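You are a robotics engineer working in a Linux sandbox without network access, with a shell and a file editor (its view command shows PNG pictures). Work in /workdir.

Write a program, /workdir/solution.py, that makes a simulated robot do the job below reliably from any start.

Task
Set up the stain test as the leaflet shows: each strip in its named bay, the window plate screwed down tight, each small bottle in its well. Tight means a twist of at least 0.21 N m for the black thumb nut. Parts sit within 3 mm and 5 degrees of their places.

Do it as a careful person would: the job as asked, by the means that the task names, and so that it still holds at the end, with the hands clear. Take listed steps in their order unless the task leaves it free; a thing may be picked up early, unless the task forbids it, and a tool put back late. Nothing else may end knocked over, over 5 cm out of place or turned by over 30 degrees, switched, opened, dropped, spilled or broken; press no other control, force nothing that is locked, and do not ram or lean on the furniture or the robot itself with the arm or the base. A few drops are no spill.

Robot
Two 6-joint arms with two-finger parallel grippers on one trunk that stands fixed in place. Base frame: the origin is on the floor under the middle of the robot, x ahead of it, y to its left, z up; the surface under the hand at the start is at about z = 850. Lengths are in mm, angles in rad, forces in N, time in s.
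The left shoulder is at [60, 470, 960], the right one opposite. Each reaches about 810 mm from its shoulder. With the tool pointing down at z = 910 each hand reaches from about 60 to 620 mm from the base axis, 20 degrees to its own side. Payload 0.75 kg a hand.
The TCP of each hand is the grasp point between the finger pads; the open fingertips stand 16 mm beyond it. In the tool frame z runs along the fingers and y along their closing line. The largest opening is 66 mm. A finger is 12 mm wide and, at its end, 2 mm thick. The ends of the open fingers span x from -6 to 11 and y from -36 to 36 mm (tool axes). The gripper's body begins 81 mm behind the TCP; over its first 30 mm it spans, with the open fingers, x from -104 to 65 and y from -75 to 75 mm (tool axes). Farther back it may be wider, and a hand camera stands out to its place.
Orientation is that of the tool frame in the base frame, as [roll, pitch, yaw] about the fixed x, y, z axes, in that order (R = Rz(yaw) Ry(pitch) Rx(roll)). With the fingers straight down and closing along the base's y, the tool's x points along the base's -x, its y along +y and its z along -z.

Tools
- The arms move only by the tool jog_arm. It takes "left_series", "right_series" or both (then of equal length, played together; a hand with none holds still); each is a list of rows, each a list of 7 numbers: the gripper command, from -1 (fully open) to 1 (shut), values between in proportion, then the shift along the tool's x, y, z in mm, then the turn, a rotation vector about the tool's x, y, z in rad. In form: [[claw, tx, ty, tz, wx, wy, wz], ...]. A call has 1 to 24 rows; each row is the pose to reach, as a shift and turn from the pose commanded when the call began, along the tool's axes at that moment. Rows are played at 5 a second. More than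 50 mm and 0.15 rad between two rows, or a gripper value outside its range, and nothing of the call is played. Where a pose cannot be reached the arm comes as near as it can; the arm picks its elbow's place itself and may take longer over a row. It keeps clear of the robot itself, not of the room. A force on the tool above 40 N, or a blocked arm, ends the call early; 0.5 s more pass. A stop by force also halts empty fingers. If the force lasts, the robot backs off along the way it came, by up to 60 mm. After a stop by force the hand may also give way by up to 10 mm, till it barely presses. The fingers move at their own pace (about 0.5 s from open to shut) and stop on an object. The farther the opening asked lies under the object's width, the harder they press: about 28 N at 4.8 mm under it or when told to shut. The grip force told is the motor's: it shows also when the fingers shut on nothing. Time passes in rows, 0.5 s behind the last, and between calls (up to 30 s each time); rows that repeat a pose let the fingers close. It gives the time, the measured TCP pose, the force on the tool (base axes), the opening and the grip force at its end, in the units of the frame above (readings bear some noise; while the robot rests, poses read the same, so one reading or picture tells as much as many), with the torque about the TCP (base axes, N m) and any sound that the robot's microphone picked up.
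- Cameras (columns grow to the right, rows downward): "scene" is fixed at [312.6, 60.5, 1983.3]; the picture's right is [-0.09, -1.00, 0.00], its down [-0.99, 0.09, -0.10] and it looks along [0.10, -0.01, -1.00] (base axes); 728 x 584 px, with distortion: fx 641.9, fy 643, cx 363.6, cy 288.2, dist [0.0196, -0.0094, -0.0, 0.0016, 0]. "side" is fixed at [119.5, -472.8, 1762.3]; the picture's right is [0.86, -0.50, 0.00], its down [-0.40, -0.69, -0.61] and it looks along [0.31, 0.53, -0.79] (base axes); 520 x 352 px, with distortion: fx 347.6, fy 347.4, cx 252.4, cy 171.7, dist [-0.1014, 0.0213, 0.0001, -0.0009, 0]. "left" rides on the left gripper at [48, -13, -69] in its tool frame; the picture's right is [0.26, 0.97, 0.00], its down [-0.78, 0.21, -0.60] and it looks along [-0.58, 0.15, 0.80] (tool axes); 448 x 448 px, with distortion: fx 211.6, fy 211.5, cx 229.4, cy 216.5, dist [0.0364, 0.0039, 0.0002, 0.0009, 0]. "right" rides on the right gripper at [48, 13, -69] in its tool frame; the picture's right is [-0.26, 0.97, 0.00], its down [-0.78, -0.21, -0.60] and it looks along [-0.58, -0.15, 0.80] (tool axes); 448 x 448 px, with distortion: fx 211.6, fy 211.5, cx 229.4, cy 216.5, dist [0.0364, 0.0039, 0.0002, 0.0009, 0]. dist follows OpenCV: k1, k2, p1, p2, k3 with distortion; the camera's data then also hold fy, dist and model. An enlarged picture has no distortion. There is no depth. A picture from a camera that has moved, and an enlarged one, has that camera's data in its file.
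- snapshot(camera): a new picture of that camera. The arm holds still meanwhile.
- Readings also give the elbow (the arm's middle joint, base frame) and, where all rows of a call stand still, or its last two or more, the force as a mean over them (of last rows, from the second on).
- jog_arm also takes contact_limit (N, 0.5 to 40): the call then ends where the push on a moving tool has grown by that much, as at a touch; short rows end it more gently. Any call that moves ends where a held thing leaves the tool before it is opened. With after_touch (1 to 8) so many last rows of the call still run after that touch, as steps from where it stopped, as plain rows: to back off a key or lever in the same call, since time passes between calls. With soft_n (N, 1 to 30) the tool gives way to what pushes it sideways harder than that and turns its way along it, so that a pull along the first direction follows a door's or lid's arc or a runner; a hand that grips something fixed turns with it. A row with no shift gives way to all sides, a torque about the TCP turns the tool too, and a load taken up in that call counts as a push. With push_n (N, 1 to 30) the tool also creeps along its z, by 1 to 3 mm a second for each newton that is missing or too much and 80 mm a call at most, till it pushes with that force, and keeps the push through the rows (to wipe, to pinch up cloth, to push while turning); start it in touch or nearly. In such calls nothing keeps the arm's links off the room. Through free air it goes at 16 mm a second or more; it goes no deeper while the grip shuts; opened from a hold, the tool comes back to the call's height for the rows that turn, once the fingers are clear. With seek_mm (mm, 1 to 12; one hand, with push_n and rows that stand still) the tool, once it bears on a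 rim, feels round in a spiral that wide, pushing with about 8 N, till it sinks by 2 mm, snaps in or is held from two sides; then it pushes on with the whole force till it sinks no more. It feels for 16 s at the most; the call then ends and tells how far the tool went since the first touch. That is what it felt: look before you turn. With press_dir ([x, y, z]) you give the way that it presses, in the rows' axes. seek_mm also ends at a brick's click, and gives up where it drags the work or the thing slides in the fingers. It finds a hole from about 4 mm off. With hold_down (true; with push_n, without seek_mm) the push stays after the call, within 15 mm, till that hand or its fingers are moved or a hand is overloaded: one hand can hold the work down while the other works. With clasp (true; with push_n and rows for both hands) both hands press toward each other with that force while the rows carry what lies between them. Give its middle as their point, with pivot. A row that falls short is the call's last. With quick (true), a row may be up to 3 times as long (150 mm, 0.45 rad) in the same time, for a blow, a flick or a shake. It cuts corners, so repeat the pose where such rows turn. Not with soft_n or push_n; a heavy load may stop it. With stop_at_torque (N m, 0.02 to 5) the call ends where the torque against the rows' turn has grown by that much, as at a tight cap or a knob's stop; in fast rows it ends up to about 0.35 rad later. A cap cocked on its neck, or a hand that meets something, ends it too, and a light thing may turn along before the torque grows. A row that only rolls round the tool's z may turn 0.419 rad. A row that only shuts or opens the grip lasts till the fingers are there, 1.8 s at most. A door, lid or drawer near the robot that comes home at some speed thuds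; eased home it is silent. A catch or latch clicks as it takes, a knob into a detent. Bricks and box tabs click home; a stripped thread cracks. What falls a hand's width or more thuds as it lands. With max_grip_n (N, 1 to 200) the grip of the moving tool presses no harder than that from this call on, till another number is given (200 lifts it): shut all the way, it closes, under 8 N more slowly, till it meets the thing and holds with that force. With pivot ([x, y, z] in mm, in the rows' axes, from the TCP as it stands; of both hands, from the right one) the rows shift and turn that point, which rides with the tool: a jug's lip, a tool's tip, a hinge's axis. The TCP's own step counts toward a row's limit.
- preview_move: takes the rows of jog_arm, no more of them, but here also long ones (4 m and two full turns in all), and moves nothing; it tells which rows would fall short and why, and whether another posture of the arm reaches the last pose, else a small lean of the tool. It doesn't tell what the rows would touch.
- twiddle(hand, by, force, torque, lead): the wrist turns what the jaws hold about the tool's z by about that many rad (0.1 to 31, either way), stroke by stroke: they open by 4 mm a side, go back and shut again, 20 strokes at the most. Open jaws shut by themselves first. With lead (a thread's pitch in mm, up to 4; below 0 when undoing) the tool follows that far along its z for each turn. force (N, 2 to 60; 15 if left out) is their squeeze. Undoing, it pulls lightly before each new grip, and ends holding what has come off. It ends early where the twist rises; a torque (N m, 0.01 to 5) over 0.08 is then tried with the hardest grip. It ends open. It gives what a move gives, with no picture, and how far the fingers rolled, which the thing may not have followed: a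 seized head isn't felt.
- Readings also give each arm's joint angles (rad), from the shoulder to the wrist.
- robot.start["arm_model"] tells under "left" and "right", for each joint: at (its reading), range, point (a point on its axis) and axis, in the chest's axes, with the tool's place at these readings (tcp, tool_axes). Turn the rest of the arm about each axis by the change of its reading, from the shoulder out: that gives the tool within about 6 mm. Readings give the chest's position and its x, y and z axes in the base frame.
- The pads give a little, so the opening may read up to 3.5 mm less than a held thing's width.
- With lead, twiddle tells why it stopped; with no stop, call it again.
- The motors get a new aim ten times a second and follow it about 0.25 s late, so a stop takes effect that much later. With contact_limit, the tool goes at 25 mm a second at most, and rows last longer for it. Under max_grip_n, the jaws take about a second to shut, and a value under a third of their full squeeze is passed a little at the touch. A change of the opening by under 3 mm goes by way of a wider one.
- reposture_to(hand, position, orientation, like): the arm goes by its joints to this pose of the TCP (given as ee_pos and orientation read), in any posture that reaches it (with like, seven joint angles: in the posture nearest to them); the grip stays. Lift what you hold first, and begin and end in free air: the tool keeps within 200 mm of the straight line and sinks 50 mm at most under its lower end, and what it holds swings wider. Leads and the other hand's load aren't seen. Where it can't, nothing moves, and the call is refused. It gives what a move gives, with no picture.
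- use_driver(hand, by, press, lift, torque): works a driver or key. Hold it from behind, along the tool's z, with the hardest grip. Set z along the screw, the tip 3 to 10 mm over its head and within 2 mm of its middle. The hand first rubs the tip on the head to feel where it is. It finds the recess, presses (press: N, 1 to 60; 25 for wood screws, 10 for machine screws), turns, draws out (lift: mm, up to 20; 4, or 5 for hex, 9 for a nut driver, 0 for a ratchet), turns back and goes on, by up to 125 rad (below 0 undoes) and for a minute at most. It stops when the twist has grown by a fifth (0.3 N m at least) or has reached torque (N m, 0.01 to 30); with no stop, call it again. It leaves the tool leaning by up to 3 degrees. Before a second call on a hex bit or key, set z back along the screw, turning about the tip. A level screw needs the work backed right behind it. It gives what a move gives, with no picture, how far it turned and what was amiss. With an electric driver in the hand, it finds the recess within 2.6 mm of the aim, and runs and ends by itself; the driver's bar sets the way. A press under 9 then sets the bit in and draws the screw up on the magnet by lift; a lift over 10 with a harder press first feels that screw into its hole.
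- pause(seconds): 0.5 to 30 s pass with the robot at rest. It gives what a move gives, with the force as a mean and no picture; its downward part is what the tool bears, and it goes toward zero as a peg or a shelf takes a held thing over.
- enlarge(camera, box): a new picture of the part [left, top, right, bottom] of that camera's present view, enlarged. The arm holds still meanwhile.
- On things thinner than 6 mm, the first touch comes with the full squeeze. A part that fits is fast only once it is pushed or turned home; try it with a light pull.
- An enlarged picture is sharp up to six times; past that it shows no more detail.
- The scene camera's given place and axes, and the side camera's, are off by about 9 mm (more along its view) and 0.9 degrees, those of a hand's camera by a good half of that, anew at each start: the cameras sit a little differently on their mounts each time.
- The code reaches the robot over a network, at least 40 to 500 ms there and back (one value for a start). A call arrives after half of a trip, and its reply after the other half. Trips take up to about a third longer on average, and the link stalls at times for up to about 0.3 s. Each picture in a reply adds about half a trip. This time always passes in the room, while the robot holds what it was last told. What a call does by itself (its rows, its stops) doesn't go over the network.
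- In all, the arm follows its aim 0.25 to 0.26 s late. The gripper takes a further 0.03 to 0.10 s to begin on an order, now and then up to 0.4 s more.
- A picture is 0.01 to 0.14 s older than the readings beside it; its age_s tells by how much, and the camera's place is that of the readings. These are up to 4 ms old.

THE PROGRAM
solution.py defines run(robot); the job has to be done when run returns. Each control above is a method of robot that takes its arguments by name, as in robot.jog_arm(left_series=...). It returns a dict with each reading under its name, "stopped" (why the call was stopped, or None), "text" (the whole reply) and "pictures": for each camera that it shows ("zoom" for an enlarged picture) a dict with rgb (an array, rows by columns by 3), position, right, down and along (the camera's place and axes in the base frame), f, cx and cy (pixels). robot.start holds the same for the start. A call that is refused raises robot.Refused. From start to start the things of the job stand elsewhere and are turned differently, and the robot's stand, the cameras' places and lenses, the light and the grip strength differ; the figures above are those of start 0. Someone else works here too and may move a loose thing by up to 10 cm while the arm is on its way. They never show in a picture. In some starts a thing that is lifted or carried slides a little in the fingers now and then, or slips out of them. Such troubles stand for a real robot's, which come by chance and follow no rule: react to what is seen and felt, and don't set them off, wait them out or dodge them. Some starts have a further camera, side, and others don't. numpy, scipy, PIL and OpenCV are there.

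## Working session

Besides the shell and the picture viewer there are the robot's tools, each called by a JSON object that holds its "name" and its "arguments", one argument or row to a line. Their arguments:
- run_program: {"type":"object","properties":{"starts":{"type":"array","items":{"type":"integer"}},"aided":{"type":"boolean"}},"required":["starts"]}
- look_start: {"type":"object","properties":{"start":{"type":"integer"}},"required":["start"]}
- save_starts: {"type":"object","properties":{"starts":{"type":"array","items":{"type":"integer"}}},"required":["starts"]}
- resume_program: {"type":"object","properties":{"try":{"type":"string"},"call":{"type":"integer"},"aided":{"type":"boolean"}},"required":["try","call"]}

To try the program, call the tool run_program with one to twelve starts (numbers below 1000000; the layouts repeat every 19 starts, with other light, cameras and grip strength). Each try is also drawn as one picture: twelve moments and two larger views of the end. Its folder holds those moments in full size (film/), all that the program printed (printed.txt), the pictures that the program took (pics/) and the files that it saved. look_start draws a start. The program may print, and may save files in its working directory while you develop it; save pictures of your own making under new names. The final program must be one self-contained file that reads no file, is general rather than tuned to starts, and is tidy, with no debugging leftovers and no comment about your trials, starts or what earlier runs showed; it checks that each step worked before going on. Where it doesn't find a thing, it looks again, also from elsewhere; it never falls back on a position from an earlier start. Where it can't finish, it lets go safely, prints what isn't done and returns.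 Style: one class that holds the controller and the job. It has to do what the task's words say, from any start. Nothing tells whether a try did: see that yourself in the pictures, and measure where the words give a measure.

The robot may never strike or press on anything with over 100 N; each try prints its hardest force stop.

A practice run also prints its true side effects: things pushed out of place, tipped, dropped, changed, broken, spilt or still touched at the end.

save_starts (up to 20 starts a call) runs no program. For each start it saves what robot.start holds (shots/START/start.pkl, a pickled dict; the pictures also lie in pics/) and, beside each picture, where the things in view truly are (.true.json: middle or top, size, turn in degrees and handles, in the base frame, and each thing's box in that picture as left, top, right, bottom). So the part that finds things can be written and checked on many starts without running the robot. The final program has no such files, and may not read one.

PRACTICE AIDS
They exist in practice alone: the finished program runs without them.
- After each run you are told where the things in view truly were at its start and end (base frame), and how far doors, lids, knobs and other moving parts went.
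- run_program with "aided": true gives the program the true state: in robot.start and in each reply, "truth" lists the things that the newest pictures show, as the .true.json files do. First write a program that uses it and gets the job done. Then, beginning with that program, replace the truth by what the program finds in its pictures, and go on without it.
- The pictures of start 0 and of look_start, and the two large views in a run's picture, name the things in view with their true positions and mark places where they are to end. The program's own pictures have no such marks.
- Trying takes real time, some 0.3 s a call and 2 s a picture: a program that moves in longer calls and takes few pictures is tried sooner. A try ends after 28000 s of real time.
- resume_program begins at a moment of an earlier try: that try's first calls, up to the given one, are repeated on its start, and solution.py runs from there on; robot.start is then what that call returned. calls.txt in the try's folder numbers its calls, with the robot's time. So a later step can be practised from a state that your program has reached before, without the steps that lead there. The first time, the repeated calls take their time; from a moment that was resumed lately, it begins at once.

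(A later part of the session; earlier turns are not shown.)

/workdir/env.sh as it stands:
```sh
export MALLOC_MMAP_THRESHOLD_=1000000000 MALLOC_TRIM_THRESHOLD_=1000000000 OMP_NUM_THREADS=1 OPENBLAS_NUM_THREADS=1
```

{"name": "run_program", "arguments": {
  "starts": [1012,1013,1014,1015,1016,1017,1018,1019,1020,1021,1022,1023]
}}

```text
start 1012: the program ran to its end; ended at 1584 s after 870 calls; force stops 0; side effects: none; picture: runs/046_start1012/film.png
truly, at the start (base frame, mm): plastic test strip middle [515.0, 270.0, 862.0], turned 121.0 degrees; pine test strip middle [388.0, 274.0, 862.0], turned 14.0 degrees; composite test strip middle [665.0, 281.0, 862.0], turned -50.0 degrees; window plate middle [294.0, -126.0, 868.0], turned -84.0 degrees; small ketchup bottle middle [352.0, -428.0, 920.0], turned 116.0 degrees; small mustard bottle middle [505.0, -372.0, 920.0], turned -67.0 degrees; black thumb nut middle [627.0, -490.0, 859.0], turned -94.0 degrees; black thumb nut middle [282.0, -382.0, 859.0], turned -9.0 degrees; plate rest middle [294.0, -126.0, 857.0], turned -84.0 degrees; stain test plank middle [460.0, -60.0, 894.0], turned -90.0 degrees; stain test leaflet middle [657.0, -39.0, 983.0], turned -93.0 degrees
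truly, at the end (base frame, mm): plastic test strip middle [452.0, 17.0, 903.0], turned 91.0 degrees; pine test strip middle [454.0, -58.0, 903.0], turned -89.0 degrees; composite test strip middle [454.0, -134.0, 903.0], turned 91.0 degrees; window plate middle [453.0, -59.0, 920.0], turned -89.0 degrees; small ketchup bottle middle [469.0, 127.0, 961.0], turned -168.0 degrees; small mustard bottle middle [476.0, -244.0, 961.0], turned -52.0 degrees; black thumb nut middle [451.0, 66.0, 933.0], turned 118.0 degrees; black thumb nut middle [455.0, -184.0, 933.0], turned -89.0 degrees; plate rest middle [294.0, -126.0, 857.0], turned -84.0 degrees
Trying again: the composite strip is not where it was.
The stain test is set up.

start 1013: the program ran to its end; ended at 1387 s after 879 calls; force stops 0; side effects: none; picture: runs/046_start1013/film.png
truly, at the start (base frame, mm): plastic test strip middle [591.0, 345.0, 862.0], turned -48.0 degrees; pine test strip middle [397.0, 354.0, 862.0], turned -55.0 degrees; composite test strip middle [335.0, 209.0, 862.0], turned 11.0 degrees; window plate middle [300.0, -127.0, 868.0], turned -85.0 degrees; small ketchup bottle middle [458.0, -433.0, 920.0], turned 2.0 degrees; small mustard bottle middle [338.0, -553.0, 920.0], turned 128.0 degrees; black thumb nut middle [316.0, -478.0, 859.0], turned 33.0 degrees; black thumb nut middle [547.0, -385.0, 859.0], turned -53.0 degrees; plate rest middle [300.0, -127.0, 857.0], turned -85.0 degrees; stain test plank middle [460.0, -60.0, 894.0], turned -90.0 degrees; stain test leaflet middle [668.0, -105.0, 983.0], turned -93.0 degrees
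truly, at the end (base frame, mm): plastic test strip middle [455.0, 15.0, 903.0], turned -89.0 degrees; pine test strip middle [456.0, -60.0, 903.0], turned 91.0 degrees; composite test strip middle [459.0, -135.0, 903.0], turned -89.0 degrees; window plate middle [456.0, -60.0, 920.0], turned -89.0 degrees; small ketchup bottle middle [473.0, 125.0, 961.0], turned 78.0 degrees; small mustard bottle middle [480.0, -244.0, 961.0], turned 170.0 degrees; black thumb nut middle [454.0, 65.0, 933.0], turned 138.0 degrees; black thumb nut middle [459.0, -185.0, 933.0], turned -47.0 degrees; plate rest middle [300.0, -127.0, 857.0], turned -85.0 degrees
Trying again: the pine strip does not go into its place.
The stain test is set up.

start 1014: the program ran to its end; ended at 1402 s after 784 calls; force stops 0; side effects: none; picture: runs/046_start1014/film.png
truly, at the start (base frame, mm): plastic test strip middle [430.0, 440.0, 862.0], turned -40.0 degrees; pine test strip middle [365.0, 304.0, 862.0], turned -12.0 degrees; composite test strip middle [636.0, 418.0, 862.0], turned -34.0 degrees; window plate middle [354.0, 19.0, 868.0], turned -84.0 degrees; small ketchup bottle middle [571.0, -250.0, 920.0], turned -161.0 degrees; small mustard bottle middle [504.0, -402.0, 920.0], turned 26.0 degrees; black thumb nut middle [396.0, -165.0, 859.0], turned -139.0 degrees; black thumb nut middle [435.0, -309.0, 859.0], turned 5.0 degrees; plate rest middle [354.0, 19.0, 857.0], turned -84.0 degrees; stain test plank middle [510.0, 40.0, 894.0], turned -90.0 degrees
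truly, at the end (base frame, mm): plastic test strip middle [510.0, 115.0, 903.0], turned -90.0 degrees; pine test strip middle [511.0, 40.0, 903.0], turned 91.0 degrees; composite test strip middle [512.0, -35.0, 903.0], turned 91.0 degrees; window plate middle [511.0, 39.0, 920.0], turned -89.0 degrees; small ketchup bottle middle [527.0, 226.0, 961.0], turned -99.0 degrees; small mustard bottle middle [533.0, -145.0, 961.0], turned 42.0 degrees; black thumb nut middle [512.0, -85.0, 933.0], turned 156.0 degrees; black thumb nut middle [509.0, 165.0, 933.0], turned 55.0 degrees
Trying again: the plastic strip has slipped out of the fingers.
Trying again: the thumb nut is not where it was.
Trying again: the fingers did not close on the thumb nut.
The stain test is set up.

start 1015: the program ran to its end; ended at 1144 s after 689 calls; force stops 0; side effects: none; picture: runs/046_start1015/film.png
truly, at the start (base frame, mm): plastic test strip middle [498.0, 303.0, 862.0], turned -157.0 degrees; pine test strip middle [338.0, 350.0, 862.0], turned -12.0 degrees; composite test strip middle [289.0, 212.0, 862.0], turned 83.0 degrees; window plate middle [304.0, 20.0, 868.0], turned -92.0 degrees; small ketchup bottle middle [478.0, -285.0, 920.0], turned -122.0 degrees; small mustard bottle middle [379.0, -322.0, 920.0], turned 166.0 degrees; black thumb nut middle [331.0, -184.0, 859.0], turned 139.0 degrees; black thumb nut middle [390.0, -415.0, 859.0], turned 140.0 degrees; plate rest middle [304.0, 20.0, 857.0], turned -92.0 degrees; stain test plank middle [460.0, -10.0, 894.0], turned -90.0 degrees; stain test leaflet middle [670.0, 16.0, 983.0], turned -90.0 degrees
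truly, at the end (base frame, mm): plastic test strip middle [457.0, 65.0, 903.0], turned 90.0 degrees; pine test strip middle [458.0, -10.0, 903.0], turned -90.0 degrees; composite test strip middle [458.0, -85.0, 903.0], turned -90.0 degrees; window plate middle [458.0, -10.0, 920.0], turned -90.0 degrees; small ketchup bottle middle [477.0, 174.0, 961.0], turned -48.0 degrees; small mustard bottle middle [479.0, -195.0, 961.0], turned 166.0 degrees; black thumb nut middle [458.0, -135.0, 933.0], turned 95.0 degrees; black thumb nut middle [457.0, 115.0, 933.0], turned -136.0 degrees; plate rest middle [303.0, 20.0, 857.0], turned -92.0 degrees
Trying again: the plastic strip is not where it was.
The stain test is set up.

start 1016: the program ran to its end; ended at 1398 s after 952 calls; force stops 0; side effects: none; picture: runs/046_start1016/film.png
truly, at the start (base frame, mm): plastic test strip middle [640.0, 206.0, 862.0], turned -87.0 degrees; pine test strip middle [492.0, 272.0, 862.0], turned -39.0 degrees; composite test strip middle [405.0, 95.0, 862.0], turned 72.0 degrees; window plate middle [408.0, -125.0, 868.0], turned -85.0 degrees; small ketchup bottle middle [521.0, -390.0, 920.0], turned 111.0 degrees; small mustard bottle middle [602.0, -495.0, 920.0], turned 79.0 degrees; black thumb nut middle [588.0, -427.0, 859.0], turned 65.0 degrees; black thumb nut middle [385.0, -349.0, 859.0], turned -175.0 degrees; plate rest middle [408.0, -125.0, 857.0], turned -85.0 degrees; stain test plank middle [560.0, -110.0, 894.0], turned -90.0 degrees
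truly, at the end (base frame, mm): plastic test strip middle [555.0, -35.0, 903.0], turned 90.0 degrees; pine test strip middle [555.0, -109.0, 903.0], turned 90.0 degrees; composite test strip middle [556.0, -184.0, 903.0], turned -90.0 degrees; window plate middle [555.0, -110.0, 920.0], turned -89.0 degrees; small ketchup bottle middle [573.0, 76.0, 961.0], turned 172.0 degrees; small mustard bottle middle [575.0, -295.0, 961.0], turned 95.0 degrees; black thumb nut middle [556.0, -235.0, 933.0], turned -90.0 degrees; black thumb nut middle [554.0, 15.0, 933.0], turned -175.0 degrees
Trying again: the thumb nut is not where it was.
The stain test is set up.

start 1017: the program ran to its end; ended at 1320 s after 824 calls; force stops 0; side effects: none; picture: runs/046_start1017/film.png
truly, at the start (base frame, mm): plastic test strip middle [581.0, 346.0, 862.0], turned -162.0 degrees; pine test strip middle [419.0, 389.0, 862.0], turned 95.0 degrees; composite test strip middle [422.0, 293.0, 862.0], turned -91.0 degrees; window plate middle [367.0, 40.0, 868.0], turned -101.0 degrees; small ketchup bottle middle [610.0, -376.0, 920.0], turned 40.0 degrees; small mustard bottle middle [470.0, -477.0, 920.0], turned 78.0 degrees; black thumb nut middle [361.0, -365.0, 859.0], turned -60.0 degrees; black thumb nut middle [360.0, -260.0, 859.0], turned 52.0 degrees; plate rest middle [367.0, 40.0, 857.0], turned -101.0 degrees; stain test plank middle [510.0, -60.0, 894.0], turned -90.0 degrees
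truly, at the end (base frame, mm): plastic test strip middle [507.0, 18.0, 903.0], turned 90.0 degrees; pine test strip middle [508.0, -56.0, 903.0], turned -90.0 degrees; composite test strip middle [508.0, -132.0, 903.0], turned 90.0 degrees; window plate middle [507.0, -57.0, 920.0], turned -90.0 degrees; small ketchup bottle middle [527.0, 129.0, 961.0], turned 118.0 degrees; small mustard bottle middle [527.0, -242.0, 961.0], turned 108.0 degrees; black thumb nut middle [507.0, 69.0, 933.0], turned -28.0 degrees; black thumb nut middle [507.0, -181.0, 933.0], turned 14.0 degrees
Trying again: the left arm can't reach that far.
The stain test is set up.

start 1018: the program ran to its end; ended at 1111 s after 621 calls; force stops 0; side effects: none; picture: runs/046_start1018/film.png
truly, at the start (base frame, mm): plastic test strip middle [558.0, 286.0, 862.0], turned -155.0 degrees; pine test strip middle [418.0, 406.0, 862.0], turned -139.0 degrees; composite test strip middle [300.0, 174.0, 862.0], turned -2.0 degrees; window plate middle [306.0, -136.0, 868.0], turned -95.0 degrees; small ketchup bottle middle [508.0, -369.0, 920.0], turned 86.0 degrees; small mustard bottle middle [367.0, -363.0, 920.0], turned -30.0 degrees; black thumb nut middle [286.0, -371.0, 859.0], turned -72.0 degrees; black thumb nut middle [510.0, -276.0, 859.0], turned 132.0 degrees; plate rest middle [306.0, -136.0, 857.0], turned -95.0 degrees; stain test plank middle [460.0, -10.0, 894.0], turned -90.0 degrees; stain test leaflet middle [669.0, -93.0, 983.0], turned -92.0 degrees
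truly, at the end (base frame, mm): plastic test strip middle [458.0, 66.0, 903.0], turned -90.0 degrees; pine test strip middle [458.0, -9.0, 903.0], turned 90.0 degrees; composite test strip middle [458.0, -83.0, 903.0], turned -90.0 degrees; window plate middle [458.0, -9.0, 920.0], turned -90.0 degrees; small ketchup bottle middle [478.0, 176.0, 961.0], turned 156.0 degrees; small mustard bottle middle [478.0, -194.0, 961.0], turned -15.0 degrees; black thumb nut middle [457.0, 116.0, 933.0], turned -87.0 degrees; black thumb nut middle [458.0, -134.0, 933.0], turned 81.0 degrees; plate rest middle [307.0, -136.0, 857.0], turned -95.0 degrees
Trying again: the thumb nut is not where it was.
The stain test is set up.

start 1019: the program ran to its end; ended at 1045 s after 649 calls; force stops 0; side effects: none; picture: runs/046_start1019/film.png
truly, at the start (base frame, mm): plastic test strip middle [317.0, 462.0, 862.0], turned -77.0 degrees; pine test strip middle [558.0, 422.0, 862.0], turned -105.0 degrees; composite test strip middle [319.0, 331.0, 862.0], turned -78.0 degrees; window plate middle [310.0, -19.0, 868.0], turned -92.0 degrees; small ketchup bottle middle [323.0, -209.0, 920.0], turned 148.0 degrees; small mustard bottle middle [378.0, -329.0, 920.0], turned 96.0 degrees; black thumb nut middle [424.0, -258.0, 859.0], turned -75.0 degrees; black thumb nut middle [291.0, -297.0, 859.0], turned -50.0 degrees; plate rest middle [310.0, -19.0, 857.0], turned -92.0 degrees; stain test plank middle [460.0, 40.0, 894.0], turned -90.0 degrees; stain test leaflet middle [653.0, 13.0, 983.0], turned -92.0 degrees
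truly, at the end (base frame, mm): plastic test strip middle [458.0, 114.0, 903.0], turned -90.0 degrees; pine test strip middle [458.0, 39.0, 903.0], turned -90.0 degrees; composite test strip middle [458.0, -36.0, 903.0], turned 90.0 degrees; window plate middle [458.0, 39.0, 920.0], turned -90.0 degrees; small ketchup bottle middle [478.0, 224.0, 961.0], turned -167.0 degrees; small mustard bottle middle [477.0, -147.0, 961.0], turned 95.0 degrees; black thumb nut middle [458.0, -86.0, 933.0], turned 121.0 degrees; black thumb nut middle [458.0, 164.0, 933.0], turned -89.0 degrees; plate rest middle [310.0, -19.0, 857.0], turned -91.0 degrees
The stain test is set up.

start 1020: the program ran to its end; ended at 1227 s after 747 calls; force stops 0; side effects: none; picture: runs/046_start1020/film.png
truly, at the start (base frame, mm): plastic test strip middle [581.0, 383.0, 862.0], turned -44.0 degrees; pine test strip middle [344.0, 423.0, 862.0], turned -72.0 degrees; composite test strip middle [322.0, 294.0, 862.0], turned -13.0 degrees; window plate middle [317.0, -71.0, 868.0], turned -100.0 degrees; small ketchup bottle middle [336.0, -407.0, 920.0], turned 157.0 degrees; small mustard bottle middle [315.0, -328.0, 920.0], turned 6.0 degrees; black thumb nut middle [465.0, -285.0, 859.0], turned 103.0 degrees; black thumb nut middle [509.0, -218.0, 859.0], turned -14.0 degrees; plate rest middle [317.0, -71.0, 857.0], turned -100.0 degrees; stain test plank middle [460.0, 40.0, 894.0], turned -90.0 degrees; stain test leaflet middle [656.0, 15.0, 983.0], turned -87.0 degrees
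truly, at the end (base frame, mm): plastic test strip middle [457.0, 116.0, 903.0], turned -89.0 degrees; pine test strip middle [458.0, 41.0, 903.0], turned -89.0 degrees; composite test strip middle [459.0, -34.0, 903.0], turned -89.0 degrees; window plate middle [458.0, 41.0, 920.0], turned -89.0 degrees; small ketchup bottle middle [475.0, 226.0, 961.0], turned -142.0 degrees; small mustard bottle middle [479.0, -144.0, 961.0], turned 6.0 degrees; black thumb nut middle [456.0, 166.0, 933.0], turned 178.0 degrees; black thumb nut middle [459.0, -84.0, 933.0], turned -90.0 degrees; plate rest middle [317.0, -71.0, 857.0], turned -100.0 degrees
Trying again: the pine strip is not where it was.
The stain test is set up.

start 1021: the program ran to its end; ended at 1040 s after 635 calls; force stops 0; side effects: none; picture: runs/046_start1021/film.png
truly, at the start (base frame, mm): plastic test strip middle [497.0, 297.0, 862.0], turned -124.0 degrees; pine test strip middle [360.0, 369.0, 862.0], turned -114.0 degrees; composite test strip middle [321.0, 234.0, 862.0], turned -21.0 degrees; window plate middle [333.0, 2.0, 868.0], turned -90.0 degrees; small ketchup bottle middle [566.0, -322.0, 920.0], turned 45.0 degrees; small mustard bottle middle [423.0, -313.0, 920.0], turned 131.0 degrees; black thumb nut middle [318.0, -316.0, 859.0], turned -103.0 degrees; black thumb nut middle [303.0, -385.0, 859.0], turned 68.0 degrees; plate rest middle [333.0, 2.0, 857.0], turned -90.0 degrees; stain test plank middle [460.0, -10.0, 894.0], turned -90.0 degrees; stain test leaflet middle [653.0, 17.0, 983.0], turned -92.0 degrees
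truly, at the end (base frame, mm): plastic test strip middle [463.0, 66.0, 903.0], turned -90.0 degrees; pine test strip middle [463.0, -9.0, 903.0], turned 90.0 degrees; composite test strip middle [462.0, -84.0, 903.0], turned -90.0 degrees; window plate middle [463.0, -9.0, 920.0], turned -90.0 degrees; small ketchup bottle middle [483.0, 176.0, 961.0], turned 120.0 degrees; small mustard bottle middle [481.0, -194.0, 961.0], turned 131.0 degrees; black thumb nut middle [462.0, -134.0, 933.0], turned -163.0 degrees; black thumb nut middle [462.0, 116.0, 933.0], turned 110.0 degrees
The stain test is set up.

start 1022: the program ran to its end; ended at 1620 s after 785 calls; force stops 0; side effects: none; picture: runs/046_start1022/film.png
truly, at the start (base frame, mm): plastic test strip middle [600.0, 331.0, 862.0], turned -26.0 degrees; pine test strip middle [334.0, 506.0, 862.0], turned 15.0 degrees; composite test strip middle [436.0, 424.0, 862.0], turned -17.0 degrees; window plate middle [313.0, 195.0, 868.0], turned -84.0 degrees; small ketchup bottle middle [538.0, -317.0, 920.0], turned 78.0 degrees; small mustard bottle middle [310.0, -148.0, 920.0], turned 139.0 degrees; black thumb nut middle [350.0, -228.0, 859.0], turned -93.0 degrees; black thumb nut middle [441.0, -250.0, 859.0], turned -126.0 degrees; plate rest middle [313.0, 195.0, 857.0], turned -84.0 degrees; stain test plank middle [460.0, 90.0, 894.0], turned -90.0 degrees; stain test leaflet middle [657.0, -21.0, 983.0], turned -90.0 degrees
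truly, at the end (base frame, mm): plastic test strip middle [458.0, 162.0, 903.0], turned -91.0 degrees; pine test strip middle [456.0, 87.0, 903.0], turned -91.0 degrees; composite test strip middle [455.0, 13.0, 903.0], turned -91.0 degrees; window plate middle [456.0, 87.0, 920.0], turned -91.0 degrees; small ketchup bottle middle [479.0, 271.0, 961.0], turned 158.0 degrees; small mustard bottle middle [473.0, -98.0, 961.0], turned 138.0 degrees; black thumb nut middle [458.0, 212.0, 933.0], turned 74.0 degrees; black thumb nut middle [454.0, -38.0, 933.0], turned -163.0 degrees; plate rest middle [313.0, 195.0, 857.0], turned -84.0 degrees
Trying again: the plastic strip has slipped out of the fingers.
Trying again: the pine strip has slipped out of the fingers.
The stain test is set up.

start 1023: the program ran to its end; ended at 1452 s after 860 calls; force stops 0; side effects: none; picture: runs/046_start1023/film.png
truly, at the start (base frame, mm): plastic test strip middle [644.0, 322.0, 862.0], turned -17.0 degrees; pine test strip middle [498.0, 296.0, 862.0], turned 27.0 degrees; composite test strip middle [526.0, 402.0, 862.0], turned -96.0 degrees; window plate middle [350.0, -40.0, 868.0], turned -99.0 degrees; small ketchup bottle middle [397.0, -361.0, 920.0], turned 166.0 degrees; small mustard bottle middle [516.0, -343.0, 920.0], turned -98.0 degrees; black thumb nut middle [577.0, -333.0, 859.0], turned 10.0 degrees; black thumb nut middle [366.0, -296.0, 859.0], turned 24.0 degrees; plate rest middle [350.0, -40.0, 857.0], turned -99.0 degrees; stain test plank middle [510.0, -10.0, 894.0], turned -90.0 degrees
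truly, at the end (base frame, mm): plastic test strip middle [506.0, 65.0, 903.0], turned -90.0 degrees; pine test strip middle [506.0, -10.0, 903.0], turned 90.0 degrees; composite test strip middle [507.0, -85.0, 903.0], turned 91.0 degrees; window plate middle [506.0, -10.0, 920.0], turned -90.0 degrees; small ketchup bottle middle [524.0, 175.0, 961.0], turned -132.0 degrees; small mustard bottle middle [527.0, -194.0, 961.0], turned -83.0 degrees; black thumb nut middle [506.0, -135.0, 933.0], turned -52.0 degrees; black thumb nut middle [505.0, 115.0, 933.0], turned -149.0 degrees
The stain test is set up.
```

```bash
cd /workdir; . ./env.sh; ls runs/046_start1012; ls runs/046_start1012/film; cat runs/046_start1012/printed.txt
```

```text
calls.txt
film
film.png
pics
printed.txt
solution.py
00_0s.png
01_87s.png
02_157s.png
03_318s.png
04_471s.png
05_686s.png
06_793s.png
07_891s.png
08_1049s.png
09_1293s.png
10_1485s.png
11_1584s.png
Trying again: the composite strip is not where it was.
The stain test is set up.
```

View /workdir/runs/046_start1022/film.png

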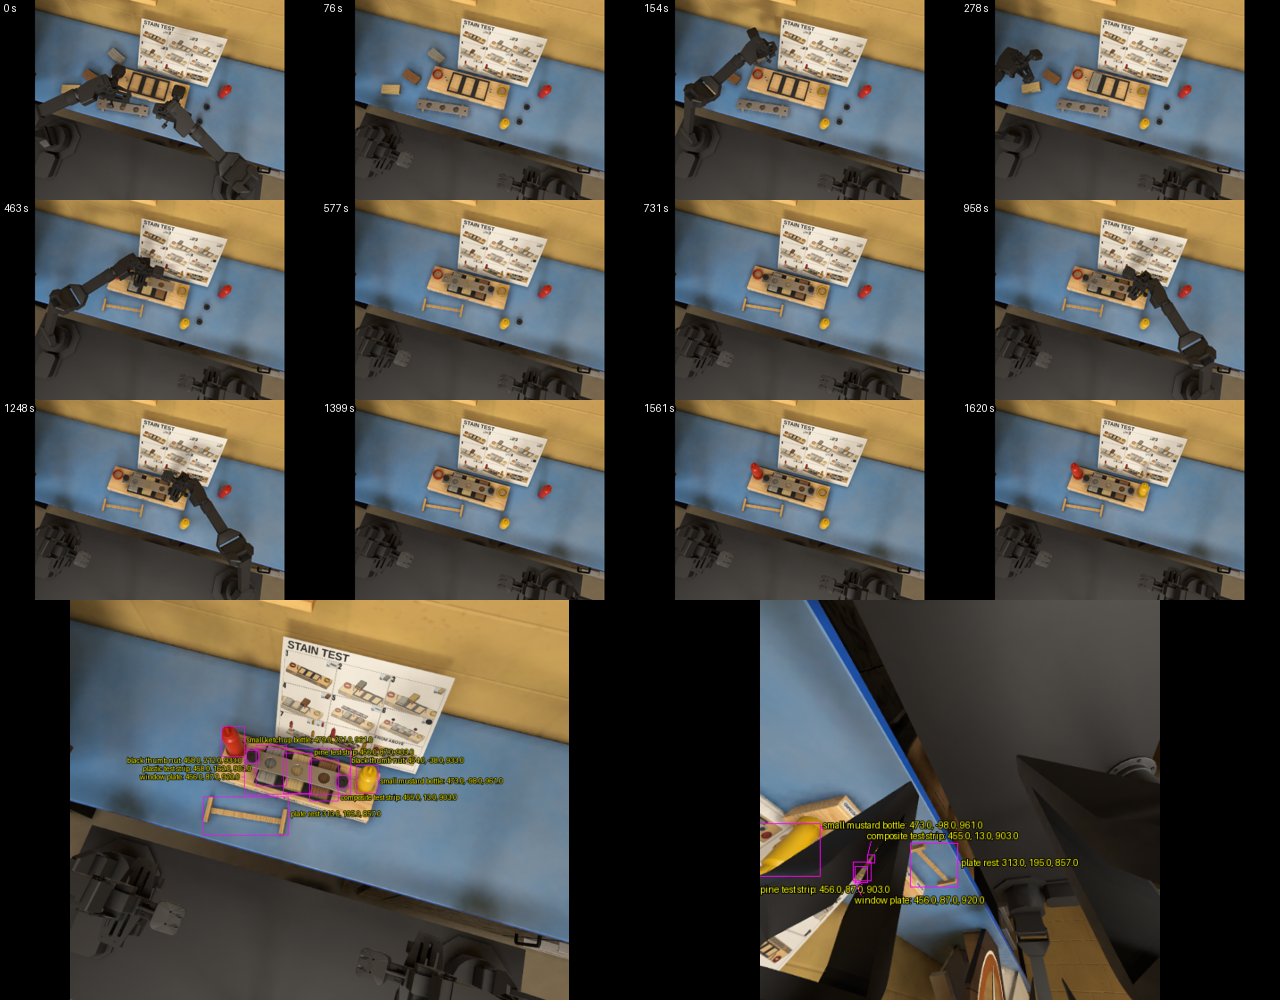

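```bash
cd /workdir; . ./env.sh
cat > m46.py <<'E'
import numpy as np
# plastic, pine, composite, plate, ketchup, mustard, nut, nut : (x, y, turn)
R = {
1012:[(452,17,91),(454,-58,-89),(454,-134,91),(453,-59,-89),(469,127),(476,-244),(451,66),(455,-184)],
1013:[(455,15,-89),(456,-60,91),(459,-135,-89),(456,-60,-89),(473,125),(480,-244),(454,65),(459,-185)],
1014:[(510,115,-90),(511,40,91),(512,-35,91),(511,39,-89),(527,226),(533,-145),(512,-85),(509,165)],
1015:[(457,65,90),(458,-10,-90),(458,-85,-90),(458,-10,-90),(477,174),(479,-195),(458,-135),(457,115)],
1016:[(555,-35,90),(555,-109,90),(556,-184,-90),(555,-110,-89),(573,76),(575,-295),(556,-235),(554,15)],
1017:[(507,18,90),(508,-56,-90),(508,-132,90),(507,-57,-90),(527,129),(527,-242),(507,69),(507,-181)],
1018:[(458,66,-90),(458,-9,90),(458,-83,-90),(458,-9,-90),(478,176),(478,-194),(457,116),(458,-134)],
1019:[(458,114,-90),(458,39,-90),(458,-36,90),(458,39,-90),(478,224),(477,-147),(458,-86),(458,164)],
1020:[(457,116,-89),(458,41,-89),(459,-34,-89),(458,41,-89),(475,226),(479,-144),(456,166),(459,-84)],
1021:[(463,66,-90),(463,-9,90),(462,-84,-90),(463,-9,-90),(483,176),(481,-194),(462,-134),(462,116)],
1022:[(458,162,-91),(456,87,-91),(455,13,-91),(456,87,-91),(479,271),(473,-98),(458,212),(454,-38)],
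1023:[(506,65,-90),(506,-10,90),(507,-85,91),(506,-10,-90),(524,175),(527,-194),(506,-135),(505,115)]}
want = np.array([(0,75),(0,0),(0,-75),(0,0),(20,185),(20,-185)],float)
for s,r in R.items():
    n = np.array(sorted(r[6:], key=lambda p:-p[1]),float); o=n.mean(0); y=(n[0]-n[1]); y/=np.linalg.norm(y); x=np.array([y[1],-y[0]])
    p = np.array([q[:2] for q in r[:6]],float)-o; e=np.linalg.norm(np.c_[p@x,p@y]-want,axis=1)
    a = np.degrees(np.arctan2(y[1],y[0])); t=[abs((q[2]-a+90)%180-90) for q in r[:4]]
    print(s, e.round(1), 'max turn %.1f'%max(t))
E
python m46.py; head -c 900 runs/046_start1012/calls.txt; echo; grep -c . runs/046_start1012/calls.txt; grep -n "def nip" -A45 src/h5_screw.py
```

```text
1012 [1.  1.4 0.2 0.  1.3 0.3] max turn 0.1
1013 [0.  0.5 1.  0.5 0.4 0.6] max turn 0.1
1014 [0.4 0.5 0.6 1.1 1.5 0.4] max turn 0.7
1015 [0.2 0.5 0.2 0.5 1.1 0.8] max turn 0.2
1016 [0.6 1.  1.1 0.  1.  1.5] max turn 0.5
1017 [1.  1.  1.4 1.  0.  1. ] max turn 0.0
1018 [0.8 0.5 1.  0.5 1.2 0.3] max turn 0.2
1019 [0.  0.  0.  0.  0.  1.4] max turn 0.0
1020 [0.4 0.5 0.6 0.5 0.4 0.8] max turn 0.3
1021 [1. 1. 0. 1. 1. 1.] max turn 0.0
1022 [0.8 0.  1.  0.  0.7 0.3] max turn 0.1
1023 [0.8 0.5 1.2 0.5 0.8 1.2] max turn 0.8
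1 1.0 s reposture_to
2 5.7 s jog_arm
3 7.8 s jog_arm
4 8.8 s reposture_to
5 13.5 s jog_arm
6 16.2 s jog_arm
7 16.4 s snapshot
8 18.4 s snapshot
9 22.5 s reposture_to
10 26.4 s jog_arm
11 28.1 s pause
12 28.3 s snapshot
13 28.7 s snapshot
14 29.8 s reposture_to
15 32.1 s jog_arm
16 32.3 s snapshot
17 33.4 s reposture_to
18 36.6 s jog_arm
19 36.8 s snapshot
20 37.9 s reposture_to
21 42.6 s jog_arm
22 43.5 s reposture_to
23 47.6 s jog_arm
24 49.3 s pause
25 49.5 s snapshot
26 49.9 s snapshot
27 51.0 s reposture_to
28 53.3 s jog_arm
29 53.6 s snapshot
30 54.7 s reposture_to
31 57.6 s jog_arm
32 57.8 s snapshot
33 58.9 s reposture_to
34 63.2 s jog_arm
35 63.4 s snapshot
36 65.1 s reposture_to
37 69.8 s jog_arm
38 70.0 s snapshot
39 71.5 s jog_arm
40 71.7 s snapshot
41 73.5 s jog_arm
42 73.7 s snapshot
43 75.0 s jog_arm
44 76.1 s jog_arm
45 77.2 s jog_arm
46 78.5 s jog_arm
47 79.6 s jog_arm
48
870
27:    def nip(self, arm, poses):
28-        """Turns the held nut on in small steps. It is tight once the twist is reached or forces the jaws apart."""
29-        narrowest, friction = self.opening(arm), 0.06 + 0.25 * (np.pi - tilt_of(poses[0]))
30-        for T in poses:
31-            self.line(arm, T, step=30, free=False)
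32-            twist = self.reading[arm.hand + "_moment"][2] - friction
33-            narrowest = min(narrowest, self.opening(arm))
34-            if twist > TIGHT or (twist > TIGHT / 2 and self.opening(arm) > narrowest + 0.6):
35-                return True
36-        return False
37-
38-    def screw(self, nut, turns):
39-        """Screws a nut down, stroke by stroke, till it has made so many turns in all or is tight."""
40-        for arm in self.arms:
41-            self.park(arm)
42-        plan = self.plan_strokes(nut)
43-        arm, arm.grip = plan.arm, grip_for(NUT_OPENING)
44-        at = lambda heading: flat(*nut.pose[:3, 3], heading) @ plan.grasp
45-        arc = lambda a, b, step: [at(h) for h in np.linspace(a, b, int(abs(b - a) / step) + 2)[1:]]
46-        now = lambda near: near + wrap(yaw_of(self.tool(arm) @ inv(plan.grasp)) - near)
47-        on_flats = lambda: plan.first + 6 * DEG - (plan.first + 6 * DEG - yaw_of(nut.pose)) % FLAT
48-        self.travel(arm, motor_angles(arm, standoff(arm, at(on_flats()))))
49-        self.see_plank(arm)
50-        self.settle(arm, self.raised(arm, at(on_flats()), 20), mm=2, deg=1, tries=2)
51-        for stroke in range(150):
52-            start = on_flats()
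53-            if stroke % 4 == 0:
54-                self.settle(arm, at(start), mm=1.5, deg=0.8)
55-                self.see_plank(arm)
56-                self.settle(arm, at(start), mm=1.5, deg=0.8)
57-            self.grip(arm, 0)
58-            if abs(self.opening(arm) - nut.width) > 3.5:
59-                nut.mounted = nut.turns > 1
60-                raise Setback("the fingers did not close on the thumb nut")
61-            nut.tight = nut.tight and self.nip(arm, arc(start, start - 12 * DEG, 3.1 * DEG))
62-            way = arc(now(start), min(plan.last, now(start)), 0.14)
63-            if not nut.tight and self.line(arm, *way, step=30, free=False, stop_at_torque=0.25):
64-                reached = now((start + plan.last) / 2)
65-                nut.tight = self.nip(arm, arc(reached, max(reached - 24 * DEG, plan.last - 9 * DEG), 3.1 * DEG))
66-            end = now((start + plan.last) / 2)
67-            nut.turns += (start - end) / (2 * np.pi)
68-            height = max(PLATE_TOP, STUD_TOP - NUT_DROP - THREAD_PITCH * nut.turns)
69-            nut.pose = flat(*nut.pose[:2, 3], TABLE + height, end)
70-            self.grip(arm, NUT_OPENING)
71-            if nut.tight or nut.turns >= turns:
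72-                break
```

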